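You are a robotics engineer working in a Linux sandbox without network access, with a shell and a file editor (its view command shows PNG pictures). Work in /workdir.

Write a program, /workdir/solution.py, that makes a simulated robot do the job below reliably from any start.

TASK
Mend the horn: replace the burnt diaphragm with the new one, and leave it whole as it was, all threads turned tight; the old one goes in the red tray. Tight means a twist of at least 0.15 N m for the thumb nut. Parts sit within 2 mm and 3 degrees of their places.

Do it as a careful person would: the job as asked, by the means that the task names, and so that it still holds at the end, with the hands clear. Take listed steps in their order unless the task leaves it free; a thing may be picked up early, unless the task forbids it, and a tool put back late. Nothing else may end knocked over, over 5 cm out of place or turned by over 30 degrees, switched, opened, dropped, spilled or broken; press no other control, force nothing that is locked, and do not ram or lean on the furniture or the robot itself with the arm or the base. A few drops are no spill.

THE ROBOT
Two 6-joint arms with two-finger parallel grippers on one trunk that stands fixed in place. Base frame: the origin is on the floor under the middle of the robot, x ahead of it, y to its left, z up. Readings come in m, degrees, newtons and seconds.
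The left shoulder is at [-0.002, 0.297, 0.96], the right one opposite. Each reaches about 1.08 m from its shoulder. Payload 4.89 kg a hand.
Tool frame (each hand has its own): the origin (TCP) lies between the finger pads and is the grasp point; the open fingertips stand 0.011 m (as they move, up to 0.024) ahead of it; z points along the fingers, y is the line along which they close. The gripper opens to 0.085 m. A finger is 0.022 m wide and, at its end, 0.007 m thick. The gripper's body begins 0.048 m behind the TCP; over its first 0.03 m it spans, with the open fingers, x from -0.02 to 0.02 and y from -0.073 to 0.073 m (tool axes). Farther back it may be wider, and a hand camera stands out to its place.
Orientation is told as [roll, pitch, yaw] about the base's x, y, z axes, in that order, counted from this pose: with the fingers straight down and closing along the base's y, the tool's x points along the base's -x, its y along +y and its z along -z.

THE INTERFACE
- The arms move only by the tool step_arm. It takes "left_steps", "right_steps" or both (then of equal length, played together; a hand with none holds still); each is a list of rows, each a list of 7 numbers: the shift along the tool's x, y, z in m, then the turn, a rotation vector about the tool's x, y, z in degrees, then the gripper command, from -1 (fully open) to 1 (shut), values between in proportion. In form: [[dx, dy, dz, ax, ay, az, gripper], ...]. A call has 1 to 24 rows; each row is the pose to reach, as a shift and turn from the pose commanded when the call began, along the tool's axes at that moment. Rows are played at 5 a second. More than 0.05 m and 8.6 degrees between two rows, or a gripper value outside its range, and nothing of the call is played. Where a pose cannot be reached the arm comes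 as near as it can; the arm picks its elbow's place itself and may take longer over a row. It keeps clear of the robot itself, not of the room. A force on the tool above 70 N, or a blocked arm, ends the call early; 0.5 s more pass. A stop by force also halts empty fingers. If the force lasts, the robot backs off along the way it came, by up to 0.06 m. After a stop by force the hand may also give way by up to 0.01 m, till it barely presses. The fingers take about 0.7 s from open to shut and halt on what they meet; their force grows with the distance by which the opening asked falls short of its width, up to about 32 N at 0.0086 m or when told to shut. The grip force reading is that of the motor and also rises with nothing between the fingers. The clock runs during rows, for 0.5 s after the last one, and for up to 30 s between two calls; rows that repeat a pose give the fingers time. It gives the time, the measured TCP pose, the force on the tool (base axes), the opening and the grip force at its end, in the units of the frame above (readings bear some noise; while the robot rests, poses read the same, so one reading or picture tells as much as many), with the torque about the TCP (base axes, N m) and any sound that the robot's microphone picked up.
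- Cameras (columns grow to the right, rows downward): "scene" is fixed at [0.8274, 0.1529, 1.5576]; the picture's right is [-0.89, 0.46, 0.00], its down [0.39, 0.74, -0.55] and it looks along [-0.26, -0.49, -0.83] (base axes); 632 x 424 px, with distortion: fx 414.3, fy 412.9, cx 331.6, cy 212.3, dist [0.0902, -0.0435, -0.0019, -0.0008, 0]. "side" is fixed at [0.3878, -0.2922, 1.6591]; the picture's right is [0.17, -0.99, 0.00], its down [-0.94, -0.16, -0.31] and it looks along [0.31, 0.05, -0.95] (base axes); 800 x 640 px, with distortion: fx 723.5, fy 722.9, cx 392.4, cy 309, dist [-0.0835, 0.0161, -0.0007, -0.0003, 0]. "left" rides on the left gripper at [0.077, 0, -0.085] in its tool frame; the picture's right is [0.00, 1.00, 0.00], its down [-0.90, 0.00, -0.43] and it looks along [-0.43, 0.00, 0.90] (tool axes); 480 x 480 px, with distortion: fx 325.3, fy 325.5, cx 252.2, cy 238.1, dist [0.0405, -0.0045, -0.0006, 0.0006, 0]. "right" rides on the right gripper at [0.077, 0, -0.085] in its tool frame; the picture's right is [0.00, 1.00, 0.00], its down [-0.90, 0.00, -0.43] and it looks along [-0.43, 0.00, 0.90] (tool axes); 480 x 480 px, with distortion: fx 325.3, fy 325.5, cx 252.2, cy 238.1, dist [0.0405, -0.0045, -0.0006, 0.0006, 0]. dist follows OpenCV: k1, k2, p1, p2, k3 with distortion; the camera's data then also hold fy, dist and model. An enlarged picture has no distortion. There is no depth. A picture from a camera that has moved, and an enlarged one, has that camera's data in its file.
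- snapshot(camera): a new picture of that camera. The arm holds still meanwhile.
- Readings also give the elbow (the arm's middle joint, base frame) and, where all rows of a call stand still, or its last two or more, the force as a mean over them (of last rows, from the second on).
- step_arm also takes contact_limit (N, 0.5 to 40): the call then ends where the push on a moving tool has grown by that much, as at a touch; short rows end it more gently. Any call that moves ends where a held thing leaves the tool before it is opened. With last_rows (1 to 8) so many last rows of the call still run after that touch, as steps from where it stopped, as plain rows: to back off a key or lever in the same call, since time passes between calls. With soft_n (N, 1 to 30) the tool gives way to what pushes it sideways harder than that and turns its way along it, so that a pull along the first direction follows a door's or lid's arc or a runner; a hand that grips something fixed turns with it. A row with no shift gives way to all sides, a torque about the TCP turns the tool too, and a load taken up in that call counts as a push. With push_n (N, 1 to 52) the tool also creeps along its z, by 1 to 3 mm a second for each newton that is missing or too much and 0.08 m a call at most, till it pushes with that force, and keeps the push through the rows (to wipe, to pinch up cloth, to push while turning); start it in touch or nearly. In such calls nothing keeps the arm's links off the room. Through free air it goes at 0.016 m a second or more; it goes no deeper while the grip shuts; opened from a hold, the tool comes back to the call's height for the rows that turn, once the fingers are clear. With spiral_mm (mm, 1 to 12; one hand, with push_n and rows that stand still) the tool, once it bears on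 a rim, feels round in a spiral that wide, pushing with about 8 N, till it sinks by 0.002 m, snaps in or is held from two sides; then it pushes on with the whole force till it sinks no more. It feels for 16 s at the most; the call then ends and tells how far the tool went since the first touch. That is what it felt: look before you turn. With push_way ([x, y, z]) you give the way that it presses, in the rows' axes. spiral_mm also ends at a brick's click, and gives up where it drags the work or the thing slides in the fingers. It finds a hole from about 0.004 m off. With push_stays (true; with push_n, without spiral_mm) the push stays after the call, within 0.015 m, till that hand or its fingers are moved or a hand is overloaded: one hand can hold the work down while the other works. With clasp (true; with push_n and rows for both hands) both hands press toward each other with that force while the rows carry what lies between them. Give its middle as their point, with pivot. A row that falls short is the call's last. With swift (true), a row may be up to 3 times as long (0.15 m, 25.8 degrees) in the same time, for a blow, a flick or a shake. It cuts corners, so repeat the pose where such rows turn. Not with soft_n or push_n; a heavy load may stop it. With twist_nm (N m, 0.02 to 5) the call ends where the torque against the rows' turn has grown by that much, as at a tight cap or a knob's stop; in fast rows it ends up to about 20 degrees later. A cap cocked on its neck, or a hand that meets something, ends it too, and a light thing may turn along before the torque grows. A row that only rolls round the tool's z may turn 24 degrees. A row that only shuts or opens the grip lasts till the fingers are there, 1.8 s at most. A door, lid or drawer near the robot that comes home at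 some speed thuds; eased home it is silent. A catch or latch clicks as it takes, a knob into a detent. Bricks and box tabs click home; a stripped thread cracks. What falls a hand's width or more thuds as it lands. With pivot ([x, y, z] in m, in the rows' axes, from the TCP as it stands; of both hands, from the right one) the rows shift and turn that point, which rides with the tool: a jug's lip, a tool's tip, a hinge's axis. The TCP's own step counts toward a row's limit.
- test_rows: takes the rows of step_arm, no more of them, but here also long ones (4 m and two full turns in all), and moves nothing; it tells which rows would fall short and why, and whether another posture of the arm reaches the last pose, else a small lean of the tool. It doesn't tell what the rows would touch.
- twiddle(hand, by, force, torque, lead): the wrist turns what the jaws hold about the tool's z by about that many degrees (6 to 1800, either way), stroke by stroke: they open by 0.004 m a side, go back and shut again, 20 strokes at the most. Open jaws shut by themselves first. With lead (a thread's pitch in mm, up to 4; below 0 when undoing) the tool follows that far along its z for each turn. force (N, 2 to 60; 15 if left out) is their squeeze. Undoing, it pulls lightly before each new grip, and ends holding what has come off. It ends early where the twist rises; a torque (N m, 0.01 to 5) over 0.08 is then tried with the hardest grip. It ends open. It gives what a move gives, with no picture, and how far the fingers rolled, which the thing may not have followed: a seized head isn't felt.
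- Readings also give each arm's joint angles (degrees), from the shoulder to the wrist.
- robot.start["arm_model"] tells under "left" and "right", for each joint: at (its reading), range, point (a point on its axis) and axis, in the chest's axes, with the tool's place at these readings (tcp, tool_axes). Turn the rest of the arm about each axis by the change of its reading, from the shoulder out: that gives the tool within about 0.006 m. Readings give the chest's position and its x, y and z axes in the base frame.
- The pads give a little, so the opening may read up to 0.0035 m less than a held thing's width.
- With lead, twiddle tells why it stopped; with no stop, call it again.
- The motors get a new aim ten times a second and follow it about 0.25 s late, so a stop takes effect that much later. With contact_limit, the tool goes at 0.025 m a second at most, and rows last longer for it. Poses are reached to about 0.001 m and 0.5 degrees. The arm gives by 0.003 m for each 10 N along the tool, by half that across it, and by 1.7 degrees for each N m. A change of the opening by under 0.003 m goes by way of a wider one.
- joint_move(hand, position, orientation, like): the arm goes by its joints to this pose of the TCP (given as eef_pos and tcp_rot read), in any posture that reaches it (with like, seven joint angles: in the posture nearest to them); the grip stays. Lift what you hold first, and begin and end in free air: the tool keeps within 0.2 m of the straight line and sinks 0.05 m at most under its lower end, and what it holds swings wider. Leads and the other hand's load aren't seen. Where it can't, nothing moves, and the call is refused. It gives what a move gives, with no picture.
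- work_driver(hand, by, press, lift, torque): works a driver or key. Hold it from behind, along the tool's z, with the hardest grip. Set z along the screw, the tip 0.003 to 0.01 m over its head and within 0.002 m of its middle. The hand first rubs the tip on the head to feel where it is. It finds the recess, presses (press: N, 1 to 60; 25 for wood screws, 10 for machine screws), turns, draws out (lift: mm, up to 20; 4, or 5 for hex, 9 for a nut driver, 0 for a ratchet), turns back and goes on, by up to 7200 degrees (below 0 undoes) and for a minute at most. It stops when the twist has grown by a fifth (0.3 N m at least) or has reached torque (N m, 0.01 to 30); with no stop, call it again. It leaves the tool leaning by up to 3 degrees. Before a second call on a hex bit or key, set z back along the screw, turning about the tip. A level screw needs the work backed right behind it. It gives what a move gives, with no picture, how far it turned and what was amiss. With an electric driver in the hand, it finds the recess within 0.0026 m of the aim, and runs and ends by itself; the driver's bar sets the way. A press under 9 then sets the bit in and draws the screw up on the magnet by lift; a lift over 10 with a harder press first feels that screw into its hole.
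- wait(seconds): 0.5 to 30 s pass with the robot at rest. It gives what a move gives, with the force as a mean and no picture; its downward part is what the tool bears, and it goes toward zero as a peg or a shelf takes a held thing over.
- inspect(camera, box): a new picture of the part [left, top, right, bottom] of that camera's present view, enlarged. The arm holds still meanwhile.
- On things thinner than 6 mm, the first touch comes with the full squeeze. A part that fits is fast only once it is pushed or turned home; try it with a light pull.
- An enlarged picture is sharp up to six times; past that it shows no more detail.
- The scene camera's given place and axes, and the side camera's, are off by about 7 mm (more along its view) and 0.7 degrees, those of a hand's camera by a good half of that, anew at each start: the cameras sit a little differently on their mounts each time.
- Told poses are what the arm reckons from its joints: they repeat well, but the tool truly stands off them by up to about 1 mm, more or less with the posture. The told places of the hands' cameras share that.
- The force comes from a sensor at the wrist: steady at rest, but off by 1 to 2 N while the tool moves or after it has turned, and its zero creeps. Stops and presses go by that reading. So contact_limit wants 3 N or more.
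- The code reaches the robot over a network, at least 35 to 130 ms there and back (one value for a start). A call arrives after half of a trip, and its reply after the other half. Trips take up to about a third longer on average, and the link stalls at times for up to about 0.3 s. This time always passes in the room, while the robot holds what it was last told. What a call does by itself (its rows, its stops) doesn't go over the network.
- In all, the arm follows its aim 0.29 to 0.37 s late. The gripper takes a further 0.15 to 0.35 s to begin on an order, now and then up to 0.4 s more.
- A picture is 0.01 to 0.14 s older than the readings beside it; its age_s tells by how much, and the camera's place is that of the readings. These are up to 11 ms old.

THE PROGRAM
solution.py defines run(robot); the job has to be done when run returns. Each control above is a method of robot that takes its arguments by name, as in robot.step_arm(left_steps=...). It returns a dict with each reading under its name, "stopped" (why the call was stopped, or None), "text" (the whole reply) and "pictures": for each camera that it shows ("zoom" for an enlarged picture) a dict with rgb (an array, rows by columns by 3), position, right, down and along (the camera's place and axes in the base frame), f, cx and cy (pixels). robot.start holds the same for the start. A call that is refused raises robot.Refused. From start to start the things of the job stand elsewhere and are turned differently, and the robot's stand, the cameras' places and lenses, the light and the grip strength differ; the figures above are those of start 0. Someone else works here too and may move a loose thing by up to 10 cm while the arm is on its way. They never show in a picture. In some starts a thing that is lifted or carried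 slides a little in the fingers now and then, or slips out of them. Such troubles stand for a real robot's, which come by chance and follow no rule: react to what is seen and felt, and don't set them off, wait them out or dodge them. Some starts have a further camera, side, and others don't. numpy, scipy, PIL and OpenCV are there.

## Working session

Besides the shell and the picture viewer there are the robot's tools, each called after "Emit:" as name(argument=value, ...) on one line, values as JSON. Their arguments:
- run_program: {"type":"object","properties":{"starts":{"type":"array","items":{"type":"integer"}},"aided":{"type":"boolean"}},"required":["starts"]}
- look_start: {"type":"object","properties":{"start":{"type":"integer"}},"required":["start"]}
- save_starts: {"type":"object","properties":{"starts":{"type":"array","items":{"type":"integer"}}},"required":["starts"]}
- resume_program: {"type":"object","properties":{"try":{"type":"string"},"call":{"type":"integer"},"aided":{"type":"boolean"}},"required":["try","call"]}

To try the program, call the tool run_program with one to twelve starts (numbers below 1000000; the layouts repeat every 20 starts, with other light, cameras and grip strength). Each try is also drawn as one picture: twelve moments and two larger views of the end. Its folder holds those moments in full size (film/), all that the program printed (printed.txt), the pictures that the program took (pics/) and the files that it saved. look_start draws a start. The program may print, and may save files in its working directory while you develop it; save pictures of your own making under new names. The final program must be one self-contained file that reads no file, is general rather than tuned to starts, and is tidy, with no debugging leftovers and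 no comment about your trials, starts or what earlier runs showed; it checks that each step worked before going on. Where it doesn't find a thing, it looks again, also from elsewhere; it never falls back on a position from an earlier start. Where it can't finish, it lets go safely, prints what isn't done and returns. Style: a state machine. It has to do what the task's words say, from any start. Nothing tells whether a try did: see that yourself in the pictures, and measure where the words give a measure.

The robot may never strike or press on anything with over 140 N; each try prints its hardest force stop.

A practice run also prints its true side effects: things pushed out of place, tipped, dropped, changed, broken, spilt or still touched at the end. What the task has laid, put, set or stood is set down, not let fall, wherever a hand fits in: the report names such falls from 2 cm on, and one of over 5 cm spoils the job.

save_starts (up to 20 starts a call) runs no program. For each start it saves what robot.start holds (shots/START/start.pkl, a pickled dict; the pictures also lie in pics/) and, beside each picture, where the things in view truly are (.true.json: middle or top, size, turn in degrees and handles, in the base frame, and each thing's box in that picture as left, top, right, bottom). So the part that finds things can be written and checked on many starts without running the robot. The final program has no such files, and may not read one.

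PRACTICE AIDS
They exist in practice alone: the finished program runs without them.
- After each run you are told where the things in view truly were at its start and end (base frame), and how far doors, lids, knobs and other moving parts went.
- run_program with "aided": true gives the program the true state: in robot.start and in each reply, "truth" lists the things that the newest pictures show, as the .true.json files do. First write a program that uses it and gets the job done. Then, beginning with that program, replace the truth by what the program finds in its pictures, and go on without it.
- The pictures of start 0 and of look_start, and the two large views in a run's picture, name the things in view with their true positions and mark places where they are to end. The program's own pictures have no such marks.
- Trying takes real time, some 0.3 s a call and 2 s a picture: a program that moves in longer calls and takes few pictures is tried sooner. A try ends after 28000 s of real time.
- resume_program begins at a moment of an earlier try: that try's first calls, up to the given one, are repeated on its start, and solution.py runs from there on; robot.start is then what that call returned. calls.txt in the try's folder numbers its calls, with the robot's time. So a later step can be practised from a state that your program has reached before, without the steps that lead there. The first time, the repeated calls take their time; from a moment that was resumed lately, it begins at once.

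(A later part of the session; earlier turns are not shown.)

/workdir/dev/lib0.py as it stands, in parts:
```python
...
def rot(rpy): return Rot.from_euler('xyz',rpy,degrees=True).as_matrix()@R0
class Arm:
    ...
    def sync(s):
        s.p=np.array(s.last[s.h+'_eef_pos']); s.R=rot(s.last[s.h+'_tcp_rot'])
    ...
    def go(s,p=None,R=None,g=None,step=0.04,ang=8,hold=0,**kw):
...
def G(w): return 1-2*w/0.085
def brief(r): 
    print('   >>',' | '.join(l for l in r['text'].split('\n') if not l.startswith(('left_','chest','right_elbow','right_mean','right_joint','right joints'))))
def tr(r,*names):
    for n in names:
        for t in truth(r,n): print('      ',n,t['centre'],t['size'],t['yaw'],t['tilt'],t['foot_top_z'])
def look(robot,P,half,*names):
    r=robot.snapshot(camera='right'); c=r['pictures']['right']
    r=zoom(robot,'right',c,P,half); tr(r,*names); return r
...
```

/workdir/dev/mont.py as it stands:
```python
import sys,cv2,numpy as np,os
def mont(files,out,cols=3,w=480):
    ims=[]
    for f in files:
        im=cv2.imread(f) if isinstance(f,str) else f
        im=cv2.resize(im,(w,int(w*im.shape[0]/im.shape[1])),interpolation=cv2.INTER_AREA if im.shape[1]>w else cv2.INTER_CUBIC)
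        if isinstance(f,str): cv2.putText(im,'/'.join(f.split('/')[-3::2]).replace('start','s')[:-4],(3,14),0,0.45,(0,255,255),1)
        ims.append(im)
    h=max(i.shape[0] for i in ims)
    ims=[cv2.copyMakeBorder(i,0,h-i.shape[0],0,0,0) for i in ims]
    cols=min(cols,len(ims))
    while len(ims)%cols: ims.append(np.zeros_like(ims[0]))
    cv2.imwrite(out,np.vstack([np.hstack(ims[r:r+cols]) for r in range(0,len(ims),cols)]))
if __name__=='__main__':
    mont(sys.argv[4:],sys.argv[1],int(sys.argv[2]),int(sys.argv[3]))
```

View /workdir/pics/m.png

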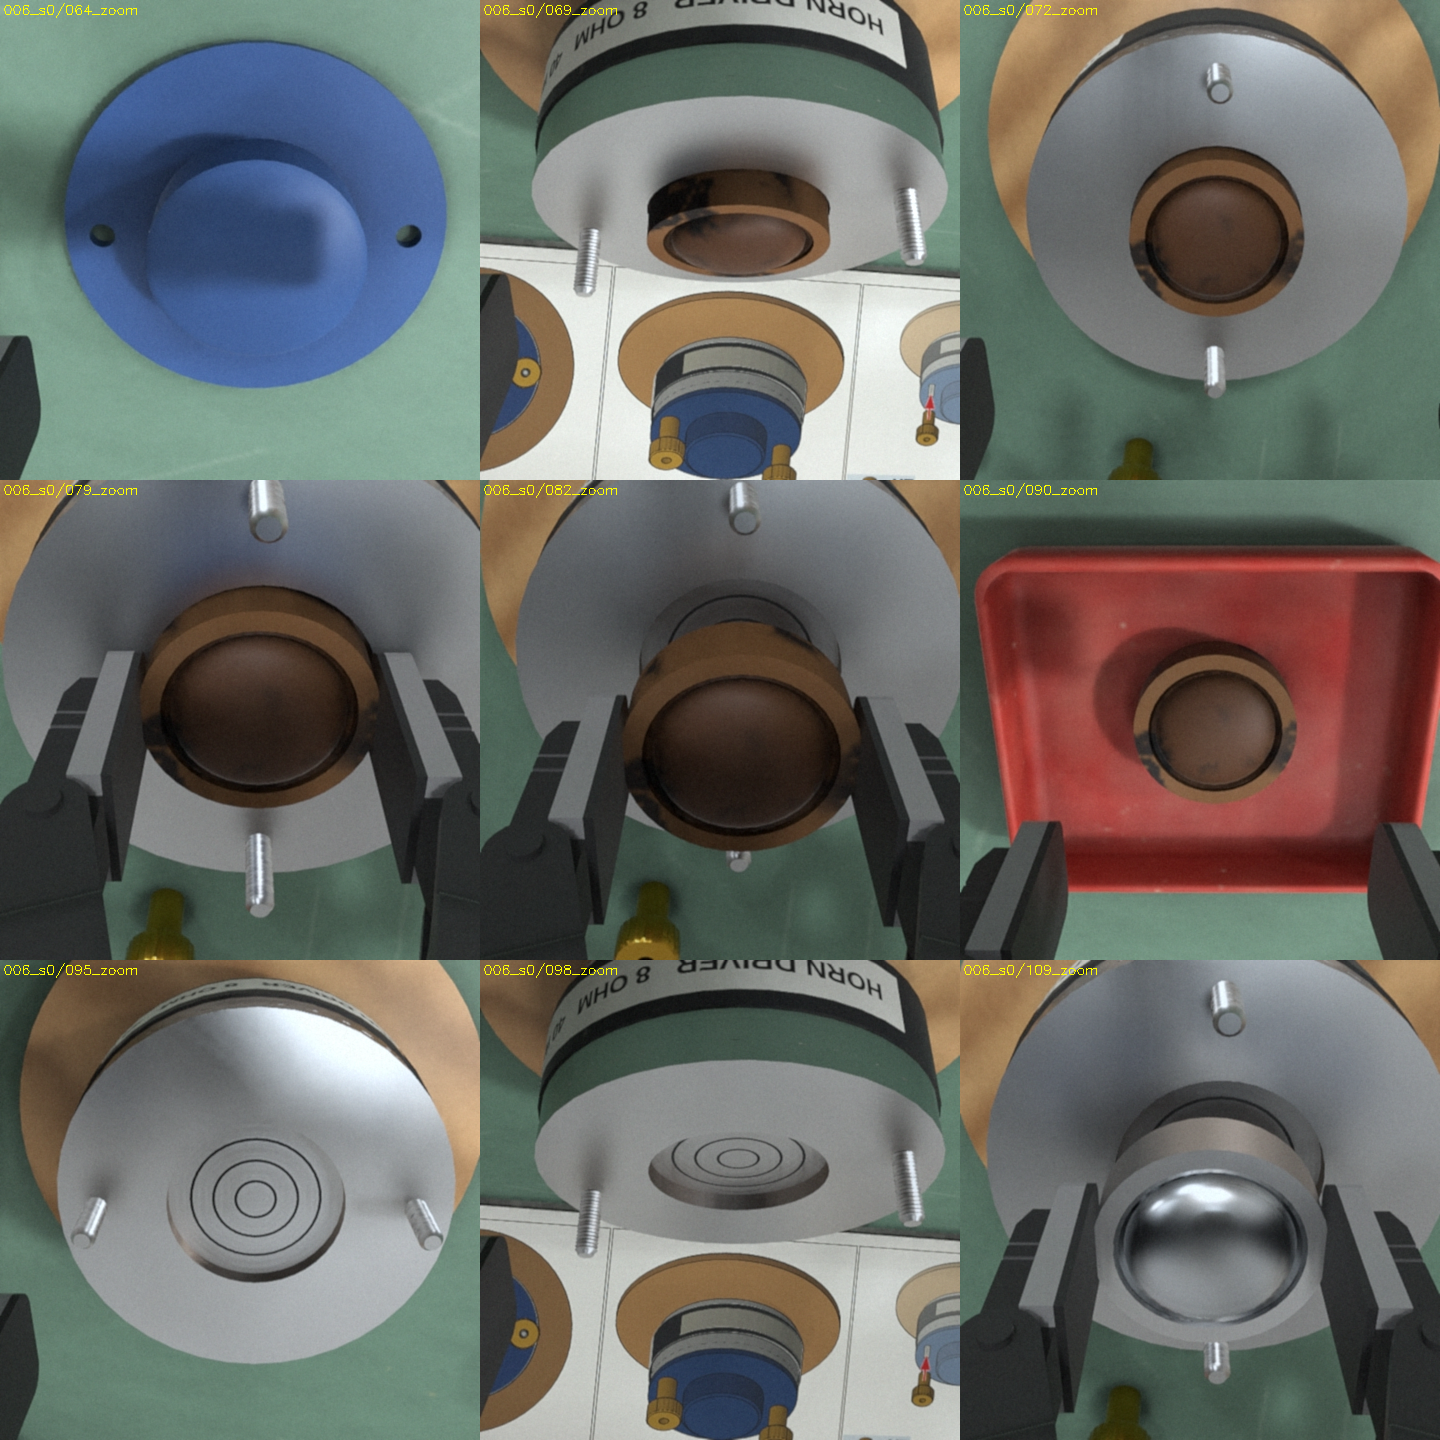

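```bash
cd /workdir; cat >> dev/lib0.py <<'E'
def exact(a,p,R=None,**kw):
    R=a.R if R is None else R
    a.sync(); a.go(p,R,**kw)
    for k in range(3):
        a.sync()
        if np.linalg.norm(a.p-p)<0.0003 and Rot.from_matrix(a.R.T@R).magnitude()<0.003: break
        a.go(p,R,hold=1)
    a.sync(); a.R=R
def s1(a,tag=''):
    l=a.last;h=a.h
    print(tag,l['t'],l[h+'_eef_pos'],l[h+'_tcp_rot'],'F',l[h+'_ft_force'],'T',l[h+'_ft_torque'],'w',l[h+'_grip_width'],(l['stopped'] or '')[:70],[(k,l[k]) for k in l if k not in a.r.start and 'mean' not in k and 'allow' not in k and k!='pictures'])
E
cat dev/lib0.py > solution.py; cat >> solution.py <<'E'
def run(robot):
    a=Arm(robot,'right'); a.g=1
    H=np.array([0.688,-0.218]); R=rot([0,0,-73])
    c=np.array([0.6881+0.0007,-0.2177+0.0028])
    for d in [(0,0),(0.001,0),(-0.001,0),(0,0.001),(0,-0.001),(0.002,0),(-0.002,0),(0,0.002),(0,-0.002),(0,0)]:
        exact(a,[*(c+d),0.816],R)
        a.go([*(c+d),0.803],step=0.001,contact_limit=4); s1(a,str(d))
    if a.p[2]>0.809:
        a.last=robot.step_arm(right_steps=[[0,0,0,0,0,0,1]]*3,push_n=8,spiral_mm=4); brief(a.last); a.sync()
    a.go(g=G(0.06),hold=3); a.go([*H,0.85])
    look(robot,[*H,0.79],115,'new diaphragm')
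    C=np.array([0.6002,-0.0803]); R=rot([0,0,-73])
    a.go([*H,0.87]); a.go([*C,0.87]); exact(a,[*C,0.80],R,g=G(0.072))
    look(robot,[*C,0.73],115,'back cover')
    exact(a,[*C,0.749]); a.go(g=1,hold=3); s1(a,'cover')
    a.go([*C,0.86]); c=np.array([0.6878,-0.2183]); exact(a,[*c,0.835],R)
    look(robot,[*H,0.80],150,'back cover')
    for d in [(0,0),(0.001,0),(-0.001,0),(0,0.001),(0,-0.001),(0.002,0),(-0.002,0),(0,0.002),(0,-0.002),(0,0)]:
        exact(a,[*(c+d),0.833],R)
        a.go([*(c+d),0.822],step=0.001,contact_limit=4); s1(a,str(d))
    a.go([*c,0.808],step=0.001,contact_limit=5); s1(a,'home')
    a.go(g=G(0.072),hold=3); a.go([*H,0.86])
    look(robot,[*H,0.79],115,'back cover','new diaphragm')
    n=np.array([0.6206,-0.3602]); R=rot([0,0,0])
    a.go([*H,0.87],R); a.go([*n,0.87],g=G(0.04)); exact(a,[*n,0.79],R)
    look(robot,[*n,0.745],50,'thumb nut')
    exact(a,[*n,0.763],R); a.go(g=1,hold=3); s1(a,'nut')
    c=np.array([0.7005,-0.258])
    a.go([*n,0.86]); exact(a,[*c,0.85],R)
    look(robot,[*c,0.815],60,'thumb nut')
    for d in [(0,0),(0.001,0),(-0.001,0),(0,0.001),(0,-0.001),(0.002,0),(-0.002,0),(0,0.002),(0,-0.002),(0,0)]:
        exact(a,[*(c+d),0.847],R)
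        a.go([*(c+d),0.832],step=0.001,contact_limit=4); s1(a,str(d))
    look(robot,[*c,0.815],60,'thumb nut')
E
```

```text
(no output)
```

Emit:
resume_program(try="006_start0", call=94, aided=true)

```text
start 0: the program ran to its end; ended at 823 s after 200 calls; force stops 0; side effects: hd nut1 is still touched; picture: runs/007_start0/film.png
truly, at the start (base frame, m): horn driver middle [0.688, -0.218, 0.76], turned -73.0 degrees; new diaphragm middle [0.744, -0.06, 0.729], turned 29.0 degrees; back cover middle [0.688, -0.218, 0.794], turned -73.0 degrees; thumb nut middle [0.676, -0.178, 0.803], turned -73.0 degrees; thumb nut middle [0.7, -0.258, 0.803], turned -73.0 degrees; tray top [0.658, -0.492, 0.724], turned -64.0 degrees; electric cross screwdriver middle [0.717, 0.214, 0.879], turned 0.0 degrees; way bar (green end pushed in: it drives in; red: o middle [0.717, 0.209, 0.828], slid to 0.005 (shut -0.005, open 0.005); electric cross screwdriver shaft middle [0.717, 0.215, 0.775], turned to 0.0 degrees (shut 0.0, open 360.0); cross screwdriver middle [0.801, 0.215, 0.821], turned 0.0 degrees; red tray middle [0.658, -0.492, 0.732], turned -64.0 degrees; tool block middle [0.76, 0.215, 0.755], turned 0.0 degrees; woofer screw middle [0.575, 0.309, 0.742], turned -90.0 degrees; dome tweeter middle [0.658, 0.312, 0.734], turned -90.0 degrees
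truly, at the end (base frame, m): horn driver middle [0.687, -0.218, 0.76], turned -74.0 degrees; new diaphragm middle [0.687, -0.217, 0.787], turned -45.0 degrees; back cover middle [0.687, -0.217, 0.794], turned -74.0 degrees; thumb nut middle [0.7, -0.36, 0.736], turned 68.0 degrees; thumb nut middle [0.7, -0.258, 0.816], turned -135.0 degrees; tray top [0.658, -0.492, 0.724], turned -64.0 degrees; leaflet middle [0.964, -0.227, 0.853], turned -100.0 degrees; red tray middle [0.658, -0.492, 0.732], turned -64.0 degrees; screw block middle [0.575, 0.36, 0.73], turned -90.0 degrees; woofer screw middle [0.575, 0.309, 0.742], turned -90.0 degrees
truly, parts that move: way bar (green end pushed in: it drives in; red: o slides from -5 (shut) to 5 (open) mm: 5 at the start, 5 to 5 on the way, 5 at the end; electric cross screwdriver shaft turns from 0 (shut) to 360 (open) degrees: 0 at the start, 0 to 0 on the way, 0 at the end
ped in row 7 (right hand): the force on the tool changed by as muc [('stopped in row 7 (right hand)', "the force on the tool changed by as much as was asked; the commanded pose now lies on the row's line, as far along as the tool got")]
(0, -0.001) 790.3 [0.7004, -0.2585, 0.8431] [0.1, -0.2, 0.1] F [-0.6, 0.4, 0.1] T [-0.01, 0.03, 0.0] w 0.0232 stopped in row 8 (right hand): the force on the tool changed by as muc [('stopped in row 8 (right hand)', "the force on the tool changed by as much as was asked; the commanded pose now lies on the row's line, as far along as the tool got")]
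(0.002, 0) 796.5 [0.7024, -0.2584, 0.8445] [0.1, -0.2, 0.1] F [-0.1, 0.3, 0.2] T [-0.03, -0.02, -0.01] w 0.0232 stopped in row 6 (right hand): the force on the tool changed by as muc [('stopped in row 6 (right hand)', "the force on the tool changed by as much as was asked; the commanded pose now lies on the row's line, as far along as the tool got")]
(-0.002, 0) 804.1 [0.6987, -0.2581, 0.8365] [0.2, -0.2, 0.2] F [0.5, 0.8, 0.8] T [-0.02, 0.03, 0.01] w 0.0232 stopped in row 14 (right hand): the force on the tool changed by as mu [('stopped in row 14 (right hand)', "the force on the tool changed by as much as was asked; the commanded pose now lies on the row's line, as far along as the tool got")]
(0, 0.002) 810.4 [0.7, -0.256, 0.8439] [-0.3, -0.1, 0.0] F [-0.2, 0.0, 0.7] T [-0.07, 0.03, 0.01] w 0.0232 stopped in row 6 (right hand): the force on the tool changed by as muc [('stopped in row 6 (right hand)', "the force on the tool changed by as much as was asked; the commanded pose now lies on the row's line, as far along as the tool got")]
(0, -0.002) 816.3 [0.701, -0.2599, 0.8447] [-0.3, 0.0, 0.4] F [-0.2, 0.5, 0.5] T [-0.07, -0.02, 0.0] w 0.0232 stopped in row 5 (right hand): the force on the tool changed by as muc [('stopped in row 5 (right hand)', "the force on the tool changed by as much as was asked; the commanded pose now lies on the row's line, as far along as the tool got")]
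(0, 0) 822.8 [0.7, -0.2575, 0.8431] [-0.1, 0.4, -0.1] F [-0.6, -0.3, -0.4] T [0.07, -0.01, 0.0] w 0.0232 stopped in row 7 (right hand): the force on the tool changed by as muc [('stopped in row 7 (right hand)', "the force on the tool changed by as much as was asked; the commanded pose now lies on the row's line, as far along as the tool got")]
       thumb nut [0.7, -0.36, 0.736] [0.024, 0.024, 0.032] 68.0 0 [0.72, 0.752]
       thumb nut [0.7, -0.258, 0.816] [0.024, 0.024, 0.032] -135.0 0 [0.8, 0.832]
```

```bash
cd /workdir; R=$(ls -d runs/* | tail -1); echo $R;  tail -1 $R/calls.txt; cut -c1-175 $R/printed.txt;  python3 dev/mont.py pics/m.png 4 360 $(ls $R/pics/*zoom.png | tail -7)
```

```text
runs/007_start0
294 823.0 s inspect
(0, 0) 577.1 [0.6887, -0.2149, 0.8121] [0.2, -0.2, -73.2] F [-0.2, -0.2, 1.3] T [0.02, 0.06, 0.01] w 0.0455 stopped in row 6 (right hand): the force on the tool changed by as 
(0.001, 0) 583.4 [0.69, -0.2146, 0.8129] [0.3, -0.2, -72.7] F [-0.2, 0.4, 1.4] T [-0.04, -0.06, -0.01] w 0.0455 stopped in row 6 (right hand): the force on the tool changed by
(-0.001, 0) 590.5 [0.6883, -0.2146, 0.808] [0.3, -0.2, -72.7] F [-0.5, -0.3, 1.5] T [0.06, -0.09, 0.0] w 0.0455 stopped in row 11 (right hand): the force on the tool changed b
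(0, 0.001) 596.9 [0.6887, -0.2141, 0.8124] [-0.1, 0.1, -72.7] F [-0.1, -0.2, 0.4] T [-0.01, 0.04, -0.01] w 0.0455 stopped in row 7 (right hand): the force on the tool changed 
(0, -0.001) 603.3 [0.6882, -0.2156, 0.8121] [-0.1, 0.1, -73.2] F [0.3, 0.7, 0.6] T [-0.02, 0.04, 0.03] w 0.0455 stopped in row 7 (right hand): the force on the tool changed by
(0.002, 0) 609.7 [0.6909, -0.2145, 0.8132] [-0.1, 0.1, -72.7] F [0.8, -0.1, 0.2] T [0.0, 0.1, 0.02] w 0.0455 stopped in row 7 (right hand): the force on the tool changed by as
(-0.002, 0) 616.1 [0.6864, -0.2147, 0.8127] [-0.5, -0.2, -72.8] F [0.1, 0.5, 1.3] T [-0.07, 0.02, 0.01] w 0.0455 stopped in row 7 (right hand): the force on the tool changed b
(0, 0.002) 622.5 [0.6892, -0.213, 0.8131] [-0.1, 0.2, -73.3] F [0.6, 0.3, 0.1] T [-0.03, 0.04, 0.02] w 0.0455 stopped in row 7 (right hand): the force on the tool changed by a
(0, -0.002) 628.7 [0.6892, -0.2172, 0.8132] [0.0, 0.0, -72.8] F [0.5, 0.0, 0.4] T [0.05, 0.06, 0.03] w 0.0455 stopped in row 7 (right hand): the force on the tool changed by a
(0, 0) 635.1 [0.6889, -0.2149, 0.8125] [0.0, 0.0, -72.8] F [-1.2, -0.4, 0.8] T [0.05, -0.1, 0.02] w 0.0455 stopped in row 7 (right hand): the force on the tool changed by as m
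   >> t: 642.6 | right_eef_pos: [0.6887, -0.2139, 0.808] | right_tcp_rot: [-0.2, -0.2, -71.5] | right_ft_force: [-0.9, 0.6, 0.9] | right_ft_torque: [-0.03, -0.17, 0.03] | righ
       new diaphragm [0.689, -0.217, 0.787] [0.046, 0.046, 0.019] -43.0 0 [0.778, 0.797]
       back cover [0.601, -0.08, 0.731] [0.102, 0.102, 0.022] -73.0 0 [0.72, 0.742]
cover 660.1 [0.6, -0.0797, 0.7497] [-0.4, 0.0, -72.7] F [-0.7, 0.9, 1.0] T [-0.17, -0.05, 0.02] w 0.056  []
       back cover [0.687, -0.22, 0.816] [0.102, 0.102, 0.022] -73.0 0 [0.804, 0.827]
(0, 0) 672.9 [0.6873, -0.2186, 0.8308] [-0.2, -0.1, -72.8] F [-0.3, -0.4, 1.1] T [0.07, -0.05, 0.01] w 0.056 stopped in row 6 (right hand): the force on the tool changed by as
(0.001, 0) 679.2 [0.689, -0.2176, 0.8304] [0.3, -0.1, -73.2] F [0.8, -0.3, -0.8] T [0.03, 0.11, 0.01] w 0.056 stopped in row 7 (right hand): the force on the tool changed by a
(-0.001, 0) 685.4 [0.6864, -0.2178, 0.8307] [0.0, 0.1, -73.2] F [-0.6, -0.1, 0.8] T [-0.02, -0.11, 0.0] w 0.056 stopped in row 6 (right hand): the force on the tool changed by
(0, 0.001) 693.1 [0.6885, -0.2174, 0.8218] [-0.1, -0.2, -72.8] F [0.3, 0.3, -1.7] T [0.0, 0.0, 0.0] w 0.056  []
(0, -0.001) 699.3 [0.687, -0.219, 0.8309] [0.1, -0.1, -72.8] F [-0.1, 0.8, 0.8] T [-0.16, -0.02, 0.01] w 0.056 stopped in row 6 (right hand): the force on the tool changed by 
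(0.002, 0) 705.5 [0.6899, -0.2184, 0.8309] [0.1, -0.1, -72.8] F [-0.1, -0.2, 0.4] T [0.02, -0.03, 0.03] w 0.056 stopped in row 6 (right hand): the force on the tool changed by
(-0.002, 0) 711.6 [0.6857, -0.2184, 0.8307] [-0.2, 0.2, -73.3] F [-0.4, 0.7, 0.4] T [-0.11, -0.08, 0.02] w 0.056 stopped in row 6 (right hand): the force on the tool changed b
(0, 0.002) 716.6 [0.6887, -0.2159, 0.8222] [0.0, 0.0, -72.9] F [0.0, 0.1, -0.2] T [0.01, 0.0, 0.01] w 0.056  []
(0, -0.002) 722.7 [0.6882, -0.2204, 0.8306] [-0.1, 0.0, -72.9] F [-0.5, 0.0, 1.2] T [-0.01, -0.09, 0.02] w 0.056 stopped in row 6 (right hand): the force on the tool changed b
(0, 0) 728.9 [0.6877, -0.2178, 0.8307] [0.0, 0.0, -72.9] F [0.8, 0.0, 0.4] T [0.08, -0.16, 0.03] w 0.056 stopped in row 6 (right hand): the force on the tool changed by as muc
home 730.6 [0.6884, -0.2175, 0.8272] [-0.1, 0.0, -72.8] F [0.7, 1.6, -2.5] T [-0.11, -0.08, -0.02] w 0.056 stopped in row 6 (right hand): the force on the tool changed by as m
       back cover [0.689, -0.218, 0.794] [0.102, 0.102, 0.022] -73.0 0 [0.783, 0.805]
       new diaphragm [0.689, -0.217, 0.787] [0.046, 0.046, 0.019] -43.0 0 [0.778, 0.797]
       thumb nut [0.7, -0.36, 0.736] [0.024, 0.024, 0.032] 68.0 0 [0.72, 0.752]
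       thumb nut [0.62, -0.36, 0.736] [0.024, 0.024, 0.032] -136.0 0 [0.72, 0.752]
nut 749.5 [0.62, -0.3607, 0.763] [-0.1, 0.1, -0.2] F [2.3, 3.1, -1.0] T [-0.43, 0.31, -0.01] w 0.0232  []
       thumb nut [0.7, -0.36, 0.736] [0.024, 0.024, 0.032] 68.0 0 [0.72, 0.752]
       thumb nut [0.701, -0.259, 0.823] [0.024, 0.024, 0.032] -135.0 0 [0.807, 0.839]
(0, 0) 763.6 [0.7007, -0.2577, 0.8362] [0.3, -0.1, -0.2] F [-0.1, -0.8, -0.3] T [-0.03, -0.07, 0.0] w 0.0232 stopped in row 13 (right hand): the force on the tool changed by a
(0.001, 0) 769.8 [0.7015, -0.2575, 0.8442] [0.2, 0.0, 0.2] F [0.2, 0.2, 0.3] T [-0.06, 0.09, 0.02] w 0.0232 stopped in row 6 (right hand): the force on the tool changed by as 
(-0.001, 0) 777.5 [0.6993, -0.2579, 0.8364] [0.3, 0.0, 0.1] F [-1.0, -0.4, 0.5] T [0.04, -0.1, 0.0] w 0.0232 stopped in row 14 (right hand): the force on the tool changed by a
(0, 0.001) 783.8 [0.7004, -0.2571, 0.8429] [0.1, 0.1, 0.1] F [0.1, -0.4, -0.1] T [-0.02, 0.06, 0.01] w 0.0232 stopped in row 7 (right hand): the force on the tool changed by a
(0, -0.001) 790.3 [0.7004, -0.2585, 0.8431] [0.1, -0.2, 0.1] F [-0.6, 0.4, 0.1] T [-0.01, 0.03, 0.0] w 0.0232 stopped in row 8 (right hand): the force on the tool changed by a
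(0.002, 0) 796.5 [0.7024, -0.2584, 0.8445] [0.1, -0.2, 0.1] F [-0.1, 0.3, 0.2] T [-0.03, -0.02, -0.01] w 0.0232 stopped in row 6 (right hand): the force on the tool changed by
(-0.002, 0) 804.1 [0.6987, -0.2581, 0.8365] [0.2, -0.2, 0.2] F [0.5, 0.8, 0.8] T [-0.02, 0.03, 0.01] w 0.0232 stopped in row 14 (right hand): the force on the tool changed by 
(0, 0.002) 810.4 [0.7, -0.256, 0.8439] [-0.3, -0.1, 0.0] F [-0.2, 0.0, 0.7] T [-0.07, 0.03, 0.01] w 0.0232 stopped in row 6 (right hand): the force on the tool changed by as m
(0, -0.002) 816.3 [0.701, -0.2599, 0.8447] [-0.3, 0.0, 0.4] F [-0.2, 0.5, 0.5] T [-0.07, -0.02, 0.0] w 0.0232 stopped in row 5 (right hand): the force on the tool changed by a
(0, 0) 822.8 [0.7, -0.2575, 0.8431] [-0.1, 0.4, -0.1] F [-0.6, -0.3, -0.4] T [0.07, -0.01, 0.0] w 0.0232 stopped in row 7 (right hand): the force on the tool changed by as muc
       thumb nut [0.7, -0.36, 0.736] [0.024, 0.024, 0.032] 68.0 0 [0.72, 0.752]
       thumb nut [0.7, -0.258, 0.816] [0.024, 0.024, 0.032] -135.0 0 [0.8, 0.832]
```

View /workdir/pics/m.png

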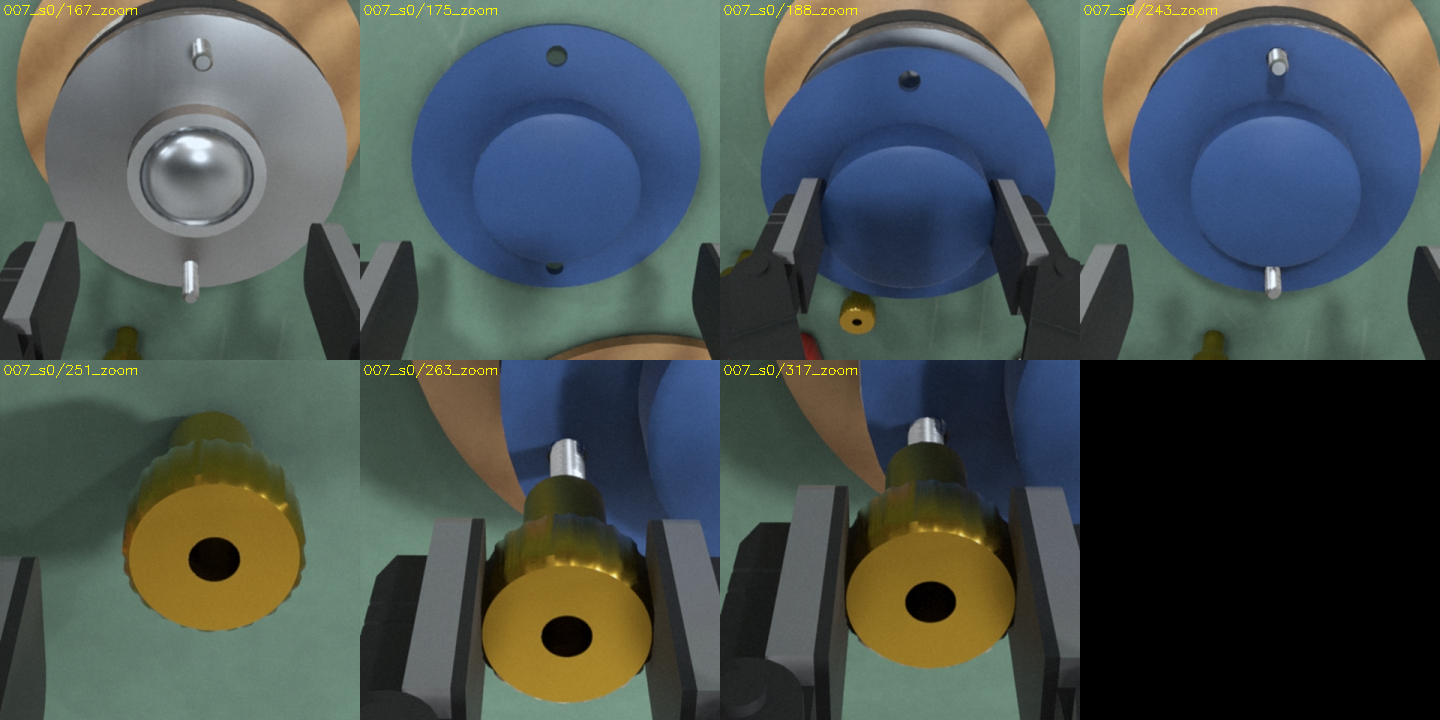

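```bash
cd /workdir; python3 - <<'E'
s=open('dev/lib0.py').read()
s=s.replace("(l['stopped'] or '')[:70],[(k,l[k]) for k in l if k not in a.r.start and 'mean' not in k and 'allow' not in k and k!='pictures'])","'J',l[h+'_joint angles'][6],(l['stopped'] or '')[:75].replace('stopped in ','').replace('(right hand): the',''))")
open('dev/lib0.py','w').write(s)
E
cat dev/lib0.py > solution.py; cat >> solution.py <<'E'
def err(a,tag):
    p=np.array(a.last['right_eef_pos']); R=rot(a.last['right_tcp_rot'])
    print(tag,np.round((p-a.p)*1000,1),np.round(Rot.from_matrix(R@a.R.T).as_rotvec(degrees=True),2))
def run(robot):
    a=Arm(robot,'right'); a.g=1
    c=np.array([0.6993,-0.2579]); R=rot([0,0,0])
    a.go([*c,0.87],R,hold=2); err(a,'up')
    a.go(hold=4); err(a,'hold')
    for d in [(0.02,0,0),(0,0,0),(0,0.02,0),(0,0,0),(0,-0.02,0),(0,0,0),(0.0005,0,0),(0.001,0,0),(0.0015,0,0),(0.001,0,0),(0.0005,0,0),(0,0,0),(0,0.0005,0),(0,0.001,0),(0,0.0005,0),(0,0,0)]:
        a.go(np.array([*c,0.87])+d,hold=2); err(a,str(d))
    a.go([*c,0.85],rot([0,0,150]),ang=8,hold=1); err(a,'150')
    a.go([*c,0.832],step=0.001,contact_limit=4); s1(a,'touch')
    def call(rows,**kw):
        a.last=robot.step_arm(right_steps=[[float(x) for x in r] for r in rows],**kw)
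    for k in range(10):
        kw=dict(push_n=4) if k==0 else {}
        call([[0,0,0 if k==0 else 20*i/360*0.001,0,0,20*i,1] for i in range(1,16)],twist_nm=0.12,**kw); s1(a,'turn %d'%k)
        if a.last['stopped']: break
        g=G(0.034)
        call([[0,0,0,0,0,0,g]]+[[0,0,0,0,0,-20*i,g] for i in range(1,16)]+[[0,0,0,0,0,-300,1]]*2); s1(a,'   back')
        if k%2==0: r=robot.inspect(camera='right',box=[150,200,350,400]); tr(r,'thumb nut','horn driver')
    r=robot.inspect(camera='right',box=[150,200,350,400]); tr(r,'thumb nut','horn driver')
    for k in range(12):
        call([[0,0,0,0,0,4,1]]*3); s1(a,'more')
        if k%3==2: r=robot.inspect(camera='right',box=[150,200,350,400]); tr(r,'thumb nut','horn driver')
E
```

```text
(no output)
```

Emit:
resume_program(try="007_start0", call=294, aided=true)

```text
start 0: the program ran to its end; ended at 941 s after 56 calls; force stops 0; side effects: hd nut1 is still touched; picture: runs/008_start0/film.png
truly, at the start (base frame, m): horn driver middle [0.688, -0.218, 0.76], turned -73.0 degrees; new diaphragm middle [0.744, -0.06, 0.729], turned 29.0 degrees; back cover middle [0.688, -0.218, 0.794], turned -73.0 degrees; thumb nut middle [0.676, -0.178, 0.803], turned -73.0 degrees; thumb nut middle [0.7, -0.258, 0.803], turned -73.0 degrees; tray top [0.658, -0.492, 0.724], turned -64.0 degrees; electric cross screwdriver middle [0.717, 0.214, 0.879], turned 0.0 degrees; way bar (green end pushed in: it drives in; red: o middle [0.717, 0.209, 0.828], slid to 0.005 (shut -0.005, open 0.005); electric cross screwdriver shaft middle [0.717, 0.215, 0.775], turned to 0.0 degrees (shut 0.0, open 360.0); cross screwdriver middle [0.801, 0.215, 0.821], turned 0.0 degrees; red tray middle [0.658,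 -0.492, 0.732], turned -64.0 degrees; tool block middle [0.76, 0.215, 0.755], turned 0.0 degrees; woofer screw middle [0.575, 0.309, 0.742], turned -90.0 degrees; dome tweeter middle [0.658, 0.312, 0.734], turned -90.0 degrees
truly, at the end (base frame, m): horn driver middle [0.687, -0.218, 0.76], turned -74.0 degrees; back cover middle [0.687, -0.218, 0.794], turned -74.0 degrees; thumb nut middle [0.7, -0.36, 0.736], turned 68.0 degrees; thumb nut middle [0.699, -0.259, 0.803], turned -24.0 degrees; burnt diaphragm middle [0.658, -0.492, 0.733], turned 26.0 degrees; tray top [0.658, -0.492, 0.724], turned -64.0 degrees; red tray middle [0.658, -0.492, 0.732], turned -64.0 degrees; leaflet middle [0.964, -0.227, 0.853], turned -100.0 degrees; bass port middle [0.58, 0.482, 0.746], turned -90.0 degrees; woofer screw middle [0.575, 0.411, 0.742], turned -90.0 degrees; woofer screw middle [0.575, 0.377, 0.742], turned -90.0 degrees; bass port middle [0.58, 0.55, 0.746], turned -90.0 degrees; woofer screw middle [0.575, 0.343, 0.742], turned -90.0 degrees; screw block middle [0.575, 0.36, 0.73], turned -90.0 degrees; woofer screw middle [0.575, 0.309, 0.742], turned -90.0 degrees
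truly, parts that move: way bar (green end pushed in: it drives in; red: o slides from -5 (shut) to 5 (open) mm: 5 at the start, 5 to 5 on the way, 5 at the end; electric cross screwdriver shaft turns from 0 (shut) to 360 (open) degrees: 0 at the start, 0 to 0 on the way, 0 at the end
.258, 0.803] [0.024, 0.024, 0.032] -8.0 0 [0.787, 0.819]
       horn driver [0.687, -0.218, 0.76] [0.156, 0.156, 0.081] -74.0 0 [0.72, 0.801]
more 925.9 [0.6992, -0.2578, 0.8301] [0.1, -0.1, 64.0] F [0.0, 0.8, 0.2] T [0.32, -0.22, 0.12] w 0.0232 J -61.5 
more 927.2 [0.6991, -0.258, 0.8301] [0.0, -0.3, 59.9] F [-0.7, 0.3, 0.7] T [0.35, -0.32, 0.23] w 0.0232 J -57.5 
more 928.6 [0.6991, -0.2581, 0.8301] [-0.1, -0.1, 55.9] F [-0.6, 0.6, -0.1] T [0.29, -0.25, 0.2] w 0.0232 J -53.5 
       thumb nut [0.7, -0.36, 0.736] [0.024, 0.024, 0.032] 68.0 0 [0.72, 0.752]
       thumb nut [0.699, -0.259, 0.803] [0.024, 0.024, 0.032] -17.0 0 [0.787, 0.819]
       horn driver [0.687, -0.218, 0.76] [0.156, 0.156, 0.081] -74.0 0 [0.72, 0.801]
more 930.1 [0.6992, -0.2582, 0.8301] [-0.1, -0.1, 52.0] F [-2.1, -1.9, 0.9] T [0.36, -0.19, 0.32] w 0.0232 J -49.5 
more 931.5 [0.6992, -0.2582, 0.8301] [-0.1, -0.1, 48.0] F [-2.2, -2.5, 1.6] T [0.61, -0.19, 0.22] w 0.0236 J -45.5 
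more 932.8 [0.6992, -0.2582, 0.83] [0.0, -0.1, 43.9] F [-1.4, -3.4, 0.9] T [0.42, -0.2, 0.24] w 0.0236 J -41.4 
       thumb nut [0.7, -0.36, 0.736] [0.024, 0.024, 0.032] 68.0 0 [0.72, 0.752]
       thumb nut [0.699, -0.259, 0.803] [0.024, 0.024, 0.032] -23.0 0 [0.787, 0.819]
       horn driver [0.687, -0.218, 0.76] [0.156, 0.156, 0.081] -74.0 0 [0.72, 0.801]
more 934.3 [0.6993, -0.2582, 0.83] [0.0, -0.1, 40.0] F [-2.8, -2.3, 0.8] T [0.51, -0.3, 0.23] w 0.0239 J -37.6 
more 935.6 [0.6993, -0.2582, 0.83] [0.0, -0.2, 35.9] F [-1.5, -3.5, 0.6] T [0.46, -0.38, 0.12] w 0.0239 J -33.5 
more 937.0 [0.6993, -0.2582, 0.83] [0.0, -0.2, 31.7] F [-2.3, -3.3, 0.7] T [0.52, -0.33, 0.16] w 0.0239 J -29.3 
       thumb nut [0.7, -0.36, 0.736] [0.024, 0.024, 0.032] 68.0 0 [0.72, 0.752]
       thumb nut [0.699, -0.259, 0.803] [0.024, 0.024, 0.032] -24.0 0 [0.787, 0.819]
       horn driver [0.687, -0.218, 0.76] [0.156, 0.156, 0.081] -74.0 0 [0.72, 0.801]
more 938.4 [0.6993, -0.2582, 0.83] [0.0, 0.1, 27.6] F [-2.4, -3.3, 0.4] T [0.3, -0.42, 0.07] w 0.0236 J -25.1 
more 939.7 [0.6993, -0.2582, 0.83] [0.0, 0.1, 23.6] F [-2.9, -2.9, 1.6] T [0.49, -0.41, 0.14] w 0.0232 J -21.1 
more 941.1 [0.6993, -0.2582, 0.83] [0.0, 0.1, 19.9] F [-2.0, -4.5, 0.9] T [0.45, -0.39, 0.19] w 0.0232 J -17.4 
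       thumb nut [0.7, -0.36, 0.736] [0.024, 0.024, 0.032] 68.0 0 [0.72, 0.752]
       thumb nut [0.699, -0.259, 0.803] [0.024, 0.024, 0.032] -24.0 0 [0.787, 0.819]
       horn driver [0.687, -0.218, 0.76] [0.156, 0.156, 0.081] -74.0 0 [0.72, 0.801]
```

```bash
cd /workdir; R=$(ls -d runs/* | tail -1); echo $R;  tail -1 $R/calls.txt; cut -c1-175 $R/printed.txt | grep -v "0.36, 0.736" | sed 's/\[0.024, 0.024, 0.032\]//; s/\[0.156, 0.156, 0.081\]//'
```

```text
runs/008_start0
350 941.2 s inspect
up [ 0.3 -0.6 -0.1] [ 0.2 -0.2  0.4]
hold [ 0.3 -0.7 -0.2] [ 0.2 -0.2  0.4]
(0.02, 0, 0) [ 0.3 -0.4  0.1] [ 0.2 -0.2  0.4]
(0, 0, 0) [ 0.3 -0.6  0. ] [ 0.2 -0.2  0.4]
(0, 0.02, 0) [ 0.2 -0.2 -0.1] [ 0.2 -0.2  0.4]
(0, 0, 0) [ 0.3 -0.4 -0.3] [ 0.1 -0.2  0.4]
(0, -0.02, 0) [ 0.2 -0.6 -0.8] [ 0.1 -0.2  0.4]
(0, 0, 0) [ 0.6 -0.5 -0.3] [ 0.2 -0.2  0.4]
(0.0005, 0, 0) [ 0.2 -0.6 -0.3] [ 0.2 -0.2  0.4]
(0.001, 0, 0) [ 0.7 -0.2 -0.3] [ 0.2 -0.2  0.4]
(0.0015, 0, 0) [ 0.2 -0.2 -0.3] [ 0.2 -0.2  0.4]
(0.001, 0, 0) [ 0.7 -0.2 -0.3] [ 0.2 -0.2  0.4]
(0.0005, 0, 0) [ 0.1 -0.6 -0.5] [ 0.2 -0.2  0.4]
(0, 0, 0) [ 0.6 -0.6 -0.6] [ 0.2 -0.2  0.4]
(0, 0.0005, 0) [ 0.6 -1.1 -0.6] [ 0.2 -0.2  0.4]
(0, 0.001, 0) [ 0.4 -0.5 -0.4] [ 0.2 -0.2  0.4]
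(0, 0.0005, 0) [ 0.4  0.  -0.4] [ 0.2 -0.2  0.4]
(0, 0, 0) [-0.3 -0.6 -0.4] [ 0.2 -0.2  0.4]
150 [ 0.2 -0.7  0. ] [ 0.02 -0.36  0.3 ]
touch 856.4 [0.6993, -0.2582, 0.8367] [-0.2, 0.3, 150.2] F [-0.6, -0.9, 0.2] T [0.14, -0.03, 0.01] w 0.0232 J -147.7 row 16  force on the tool changed by as much as
turn 0 860.1 [0.6996, -0.2579, 0.8358] [-0.1, 0.2, -150.0] F [-9.7, -8.2, 5.2] T [1.36, -0.76, -0.01] w 0.0232 J 152.5 
   back 866.1 [0.7, -0.2587, 0.8351] [-0.2, 0.1, 150.4] F [-0.1, -1.2, -0.2] T [0.17, 0.0, 0.0] w 0.0232 J -148.0 
       thumb nut [0.699, -0.258, 0.808]  75.0 0 [0.792, 0.824]
       horn driver [0.687, -0.218, 0.76]  -74.0 0 [0.72, 0.801]
turn 1 870.0 [0.7, -0.2576, 0.8344] [0.0, 0.3, -150.0] F [-5.2, -6.0, 3.2] T [1.39, -0.92, 0.02] w 0.0232 J 152.5 
   back 875.5 [0.6999, -0.2583, 0.834] [-0.1, -0.1, 150.3] F [-0.4, 0.4, -0.2] T [-0.03, -0.08, 0.01] w 0.0232 J -147.9 
turn 2 879.3 [0.6998, -0.2576, 0.8336] [0.0, 0.2, -150.0] F [-4.7, -6.7, 2.7] T [1.38, -0.74, 0.02] w 0.0232 J 152.4 
   back 885.0 [0.6998, -0.2583, 0.8338] [-0.1, 0.2, 150.2] F [-0.3, 0.3, 0.0] T [-0.19, -0.01, 0.02] w 0.0232 J -147.8 
       thumb nut [0.699, -0.258, 0.806]  -166.0 0 [0.79, 0.822]
       horn driver [0.687, -0.218, 0.76]  -74.0 0 [0.72, 0.801]
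turn 3 888.9 [0.6998, -0.2577, 0.833] [-0.1, 0.3, -149.8] F [-7.1, -6.0, 3.5] T [1.34, -0.74, 0.01] w 0.0232 J 152.2 
   back 894.4 [0.6999, -0.2583, 0.8332] [-0.1, 0.1, 150.4] F [0.9, -1.0, 0.6] T [0.17, 0.13, 0.01] w 0.0232 J -147.9 
turn 4 898.1 [0.6998, -0.2577, 0.8323] [0.0, 0.4, -150.1] F [-5.2, -6.1, 2.8] T [1.23, -0.94, 0.03] w 0.0232 J 152.5 
   back 903.7 [0.6999, -0.2584, 0.8321] [0.0, -0.1, 150.4] F [-0.8, -0.1, 0.2] T [-0.08, -0.08, 0.03] w 0.0232 J -148.0 
       thumb nut [0.699, -0.258, 0.805]  -46.0 0 [0.789, 0.821]
       horn driver [0.687, -0.218, 0.76]  -74.0 0 [0.72, 0.801]
turn 5 907.5 [0.6997, -0.2577, 0.8312] [-0.1, 0.3, -150.0] F [-5.0, -6.1, 2.5] T [1.26, -0.79, 0.0] w 0.0232 J 152.5 
   back 913.1 [0.6998, -0.2583, 0.8308] [-0.2, 0.0, 150.1] F [0.0, -0.1, -0.5] T [0.09, -0.03, 0.01] w 0.0232 J -147.7 
turn 6 916.8 [0.6996, -0.2578, 0.8301] [-0.1, 0.2, -149.9] F [-7.2, -8.6, 2.6] T [1.35, -0.91, -0.03] w 0.0232 J 152.3 
   back 922.5 [0.6996, -0.2582, 0.8303] [0.1, 0.0, 150.1] F [-0.3, -0.1, 0.6] T [-0.02, -0.01, 0.0] w 0.0232 J -147.6 
       thumb nut [0.699, -0.258, 0.803]  75.0 0 [0.787, 0.819]
       horn driver [0.687, -0.218, 0.76]  -74.0 0 [0.72, 0.801]
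turn 7 924.4 [0.6993, -0.2577, 0.8301] [0.1, 0.0, 66.3] F [-0.3, 0.6, 0.3] T [0.31, -0.17, -0.14] w 0.0232 J -63.8 row 6  torque grew by the amount asked; the com
       thumb nut [0.699, -0.258, 0.803]  -8.0 0 [0.787, 0.819]
       horn driver [0.687, -0.218, 0.76]  -74.0 0 [0.72, 0.801]
more 925.9 [0.6992, -0.2578, 0.8301] [0.1, -0.1, 64.0] F [0.0, 0.8, 0.2] T [0.32, -0.22, 0.12] w 0.0232 J -61.5 
more 927.2 [0.6991, -0.258, 0.8301] [0.0, -0.3, 59.9] F [-0.7, 0.3, 0.7] T [0.35, -0.32, 0.23] w 0.0232 J -57.5 
more 928.6 [0.6991, -0.2581, 0.8301] [-0.1, -0.1, 55.9] F [-0.6, 0.6, -0.1] T [0.29, -0.25, 0.2] w 0.0232 J -53.5 
       thumb nut [0.699, -0.259, 0.803]  -17.0 0 [0.787, 0.819]
       horn driver [0.687, -0.218, 0.76]  -74.0 0 [0.72, 0.801]
more 930.1 [0.6992, -0.2582, 0.8301] [-0.1, -0.1, 52.0] F [-2.1, -1.9, 0.9] T [0.36, -0.19, 0.32] w 0.0232 J -49.5 
more 931.5 [0.6992, -0.2582, 0.8301] [-0.1, -0.1, 48.0] F [-2.2, -2.5, 1.6] T [0.61, -0.19, 0.22] w 0.0236 J -45.5 
more 932.8 [0.6992, -0.2582, 0.83] [0.0, -0.1, 43.9] F [-1.4, -3.4, 0.9] T [0.42, -0.2, 0.24] w 0.0236 J -41.4 
       thumb nut [0.699, -0.259, 0.803]  -23.0 0 [0.787, 0.819]
       horn driver [0.687, -0.218, 0.76]  -74.0 0 [0.72, 0.801]
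more 934.3 [0.6993, -0.2582, 0.83] [0.0, -0.1, 40.0] F [-2.8, -2.3, 0.8] T [0.51, -0.3, 0.23] w 0.0239 J -37.6 
more 935.6 [0.6993, -0.2582, 0.83] [0.0, -0.2, 35.9] F [-1.5, -3.5, 0.6] T [0.46, -0.38, 0.12] w 0.0239 J -33.5 
more 937.0 [0.6993, -0.2582, 0.83] [0.0, -0.2, 31.7] F [-2.3, -3.3, 0.7] T [0.52, -0.33, 0.16] w 0.0239 J -29.3 
       thumb nut [0.699, -0.259, 0.803]  -24.0 0 [0.787, 0.819]
       horn driver [0.687, -0.218, 0.76]  -74.0 0 [0.72, 0.801]
more 938.4 [0.6993, -0.2582, 0.83] [0.0, 0.1, 27.6] F [-2.4, -3.3, 0.4] T [0.3, -0.42, 0.07] w 0.0236 J -25.1 
more 939.7 [0.6993, -0.2582, 0.83] [0.0, 0.1, 23.6] F [-2.9, -2.9, 1.6] T [0.49, -0.41, 0.14] w 0.0232 J -21.1 
more 941.1 [0.6993, -0.2582, 0.83] [0.0, 0.1, 19.9] F [-2.0, -4.5, 0.9] T [0.45, -0.39, 0.19] w 0.0232 J -17.4 
       thumb nut [0.699, -0.259, 0.803]  -24.0 0 [0.787, 0.819]
       horn driver [0.687, -0.218, 0.76]  -74.0 0 [0.72, 0.801]
```

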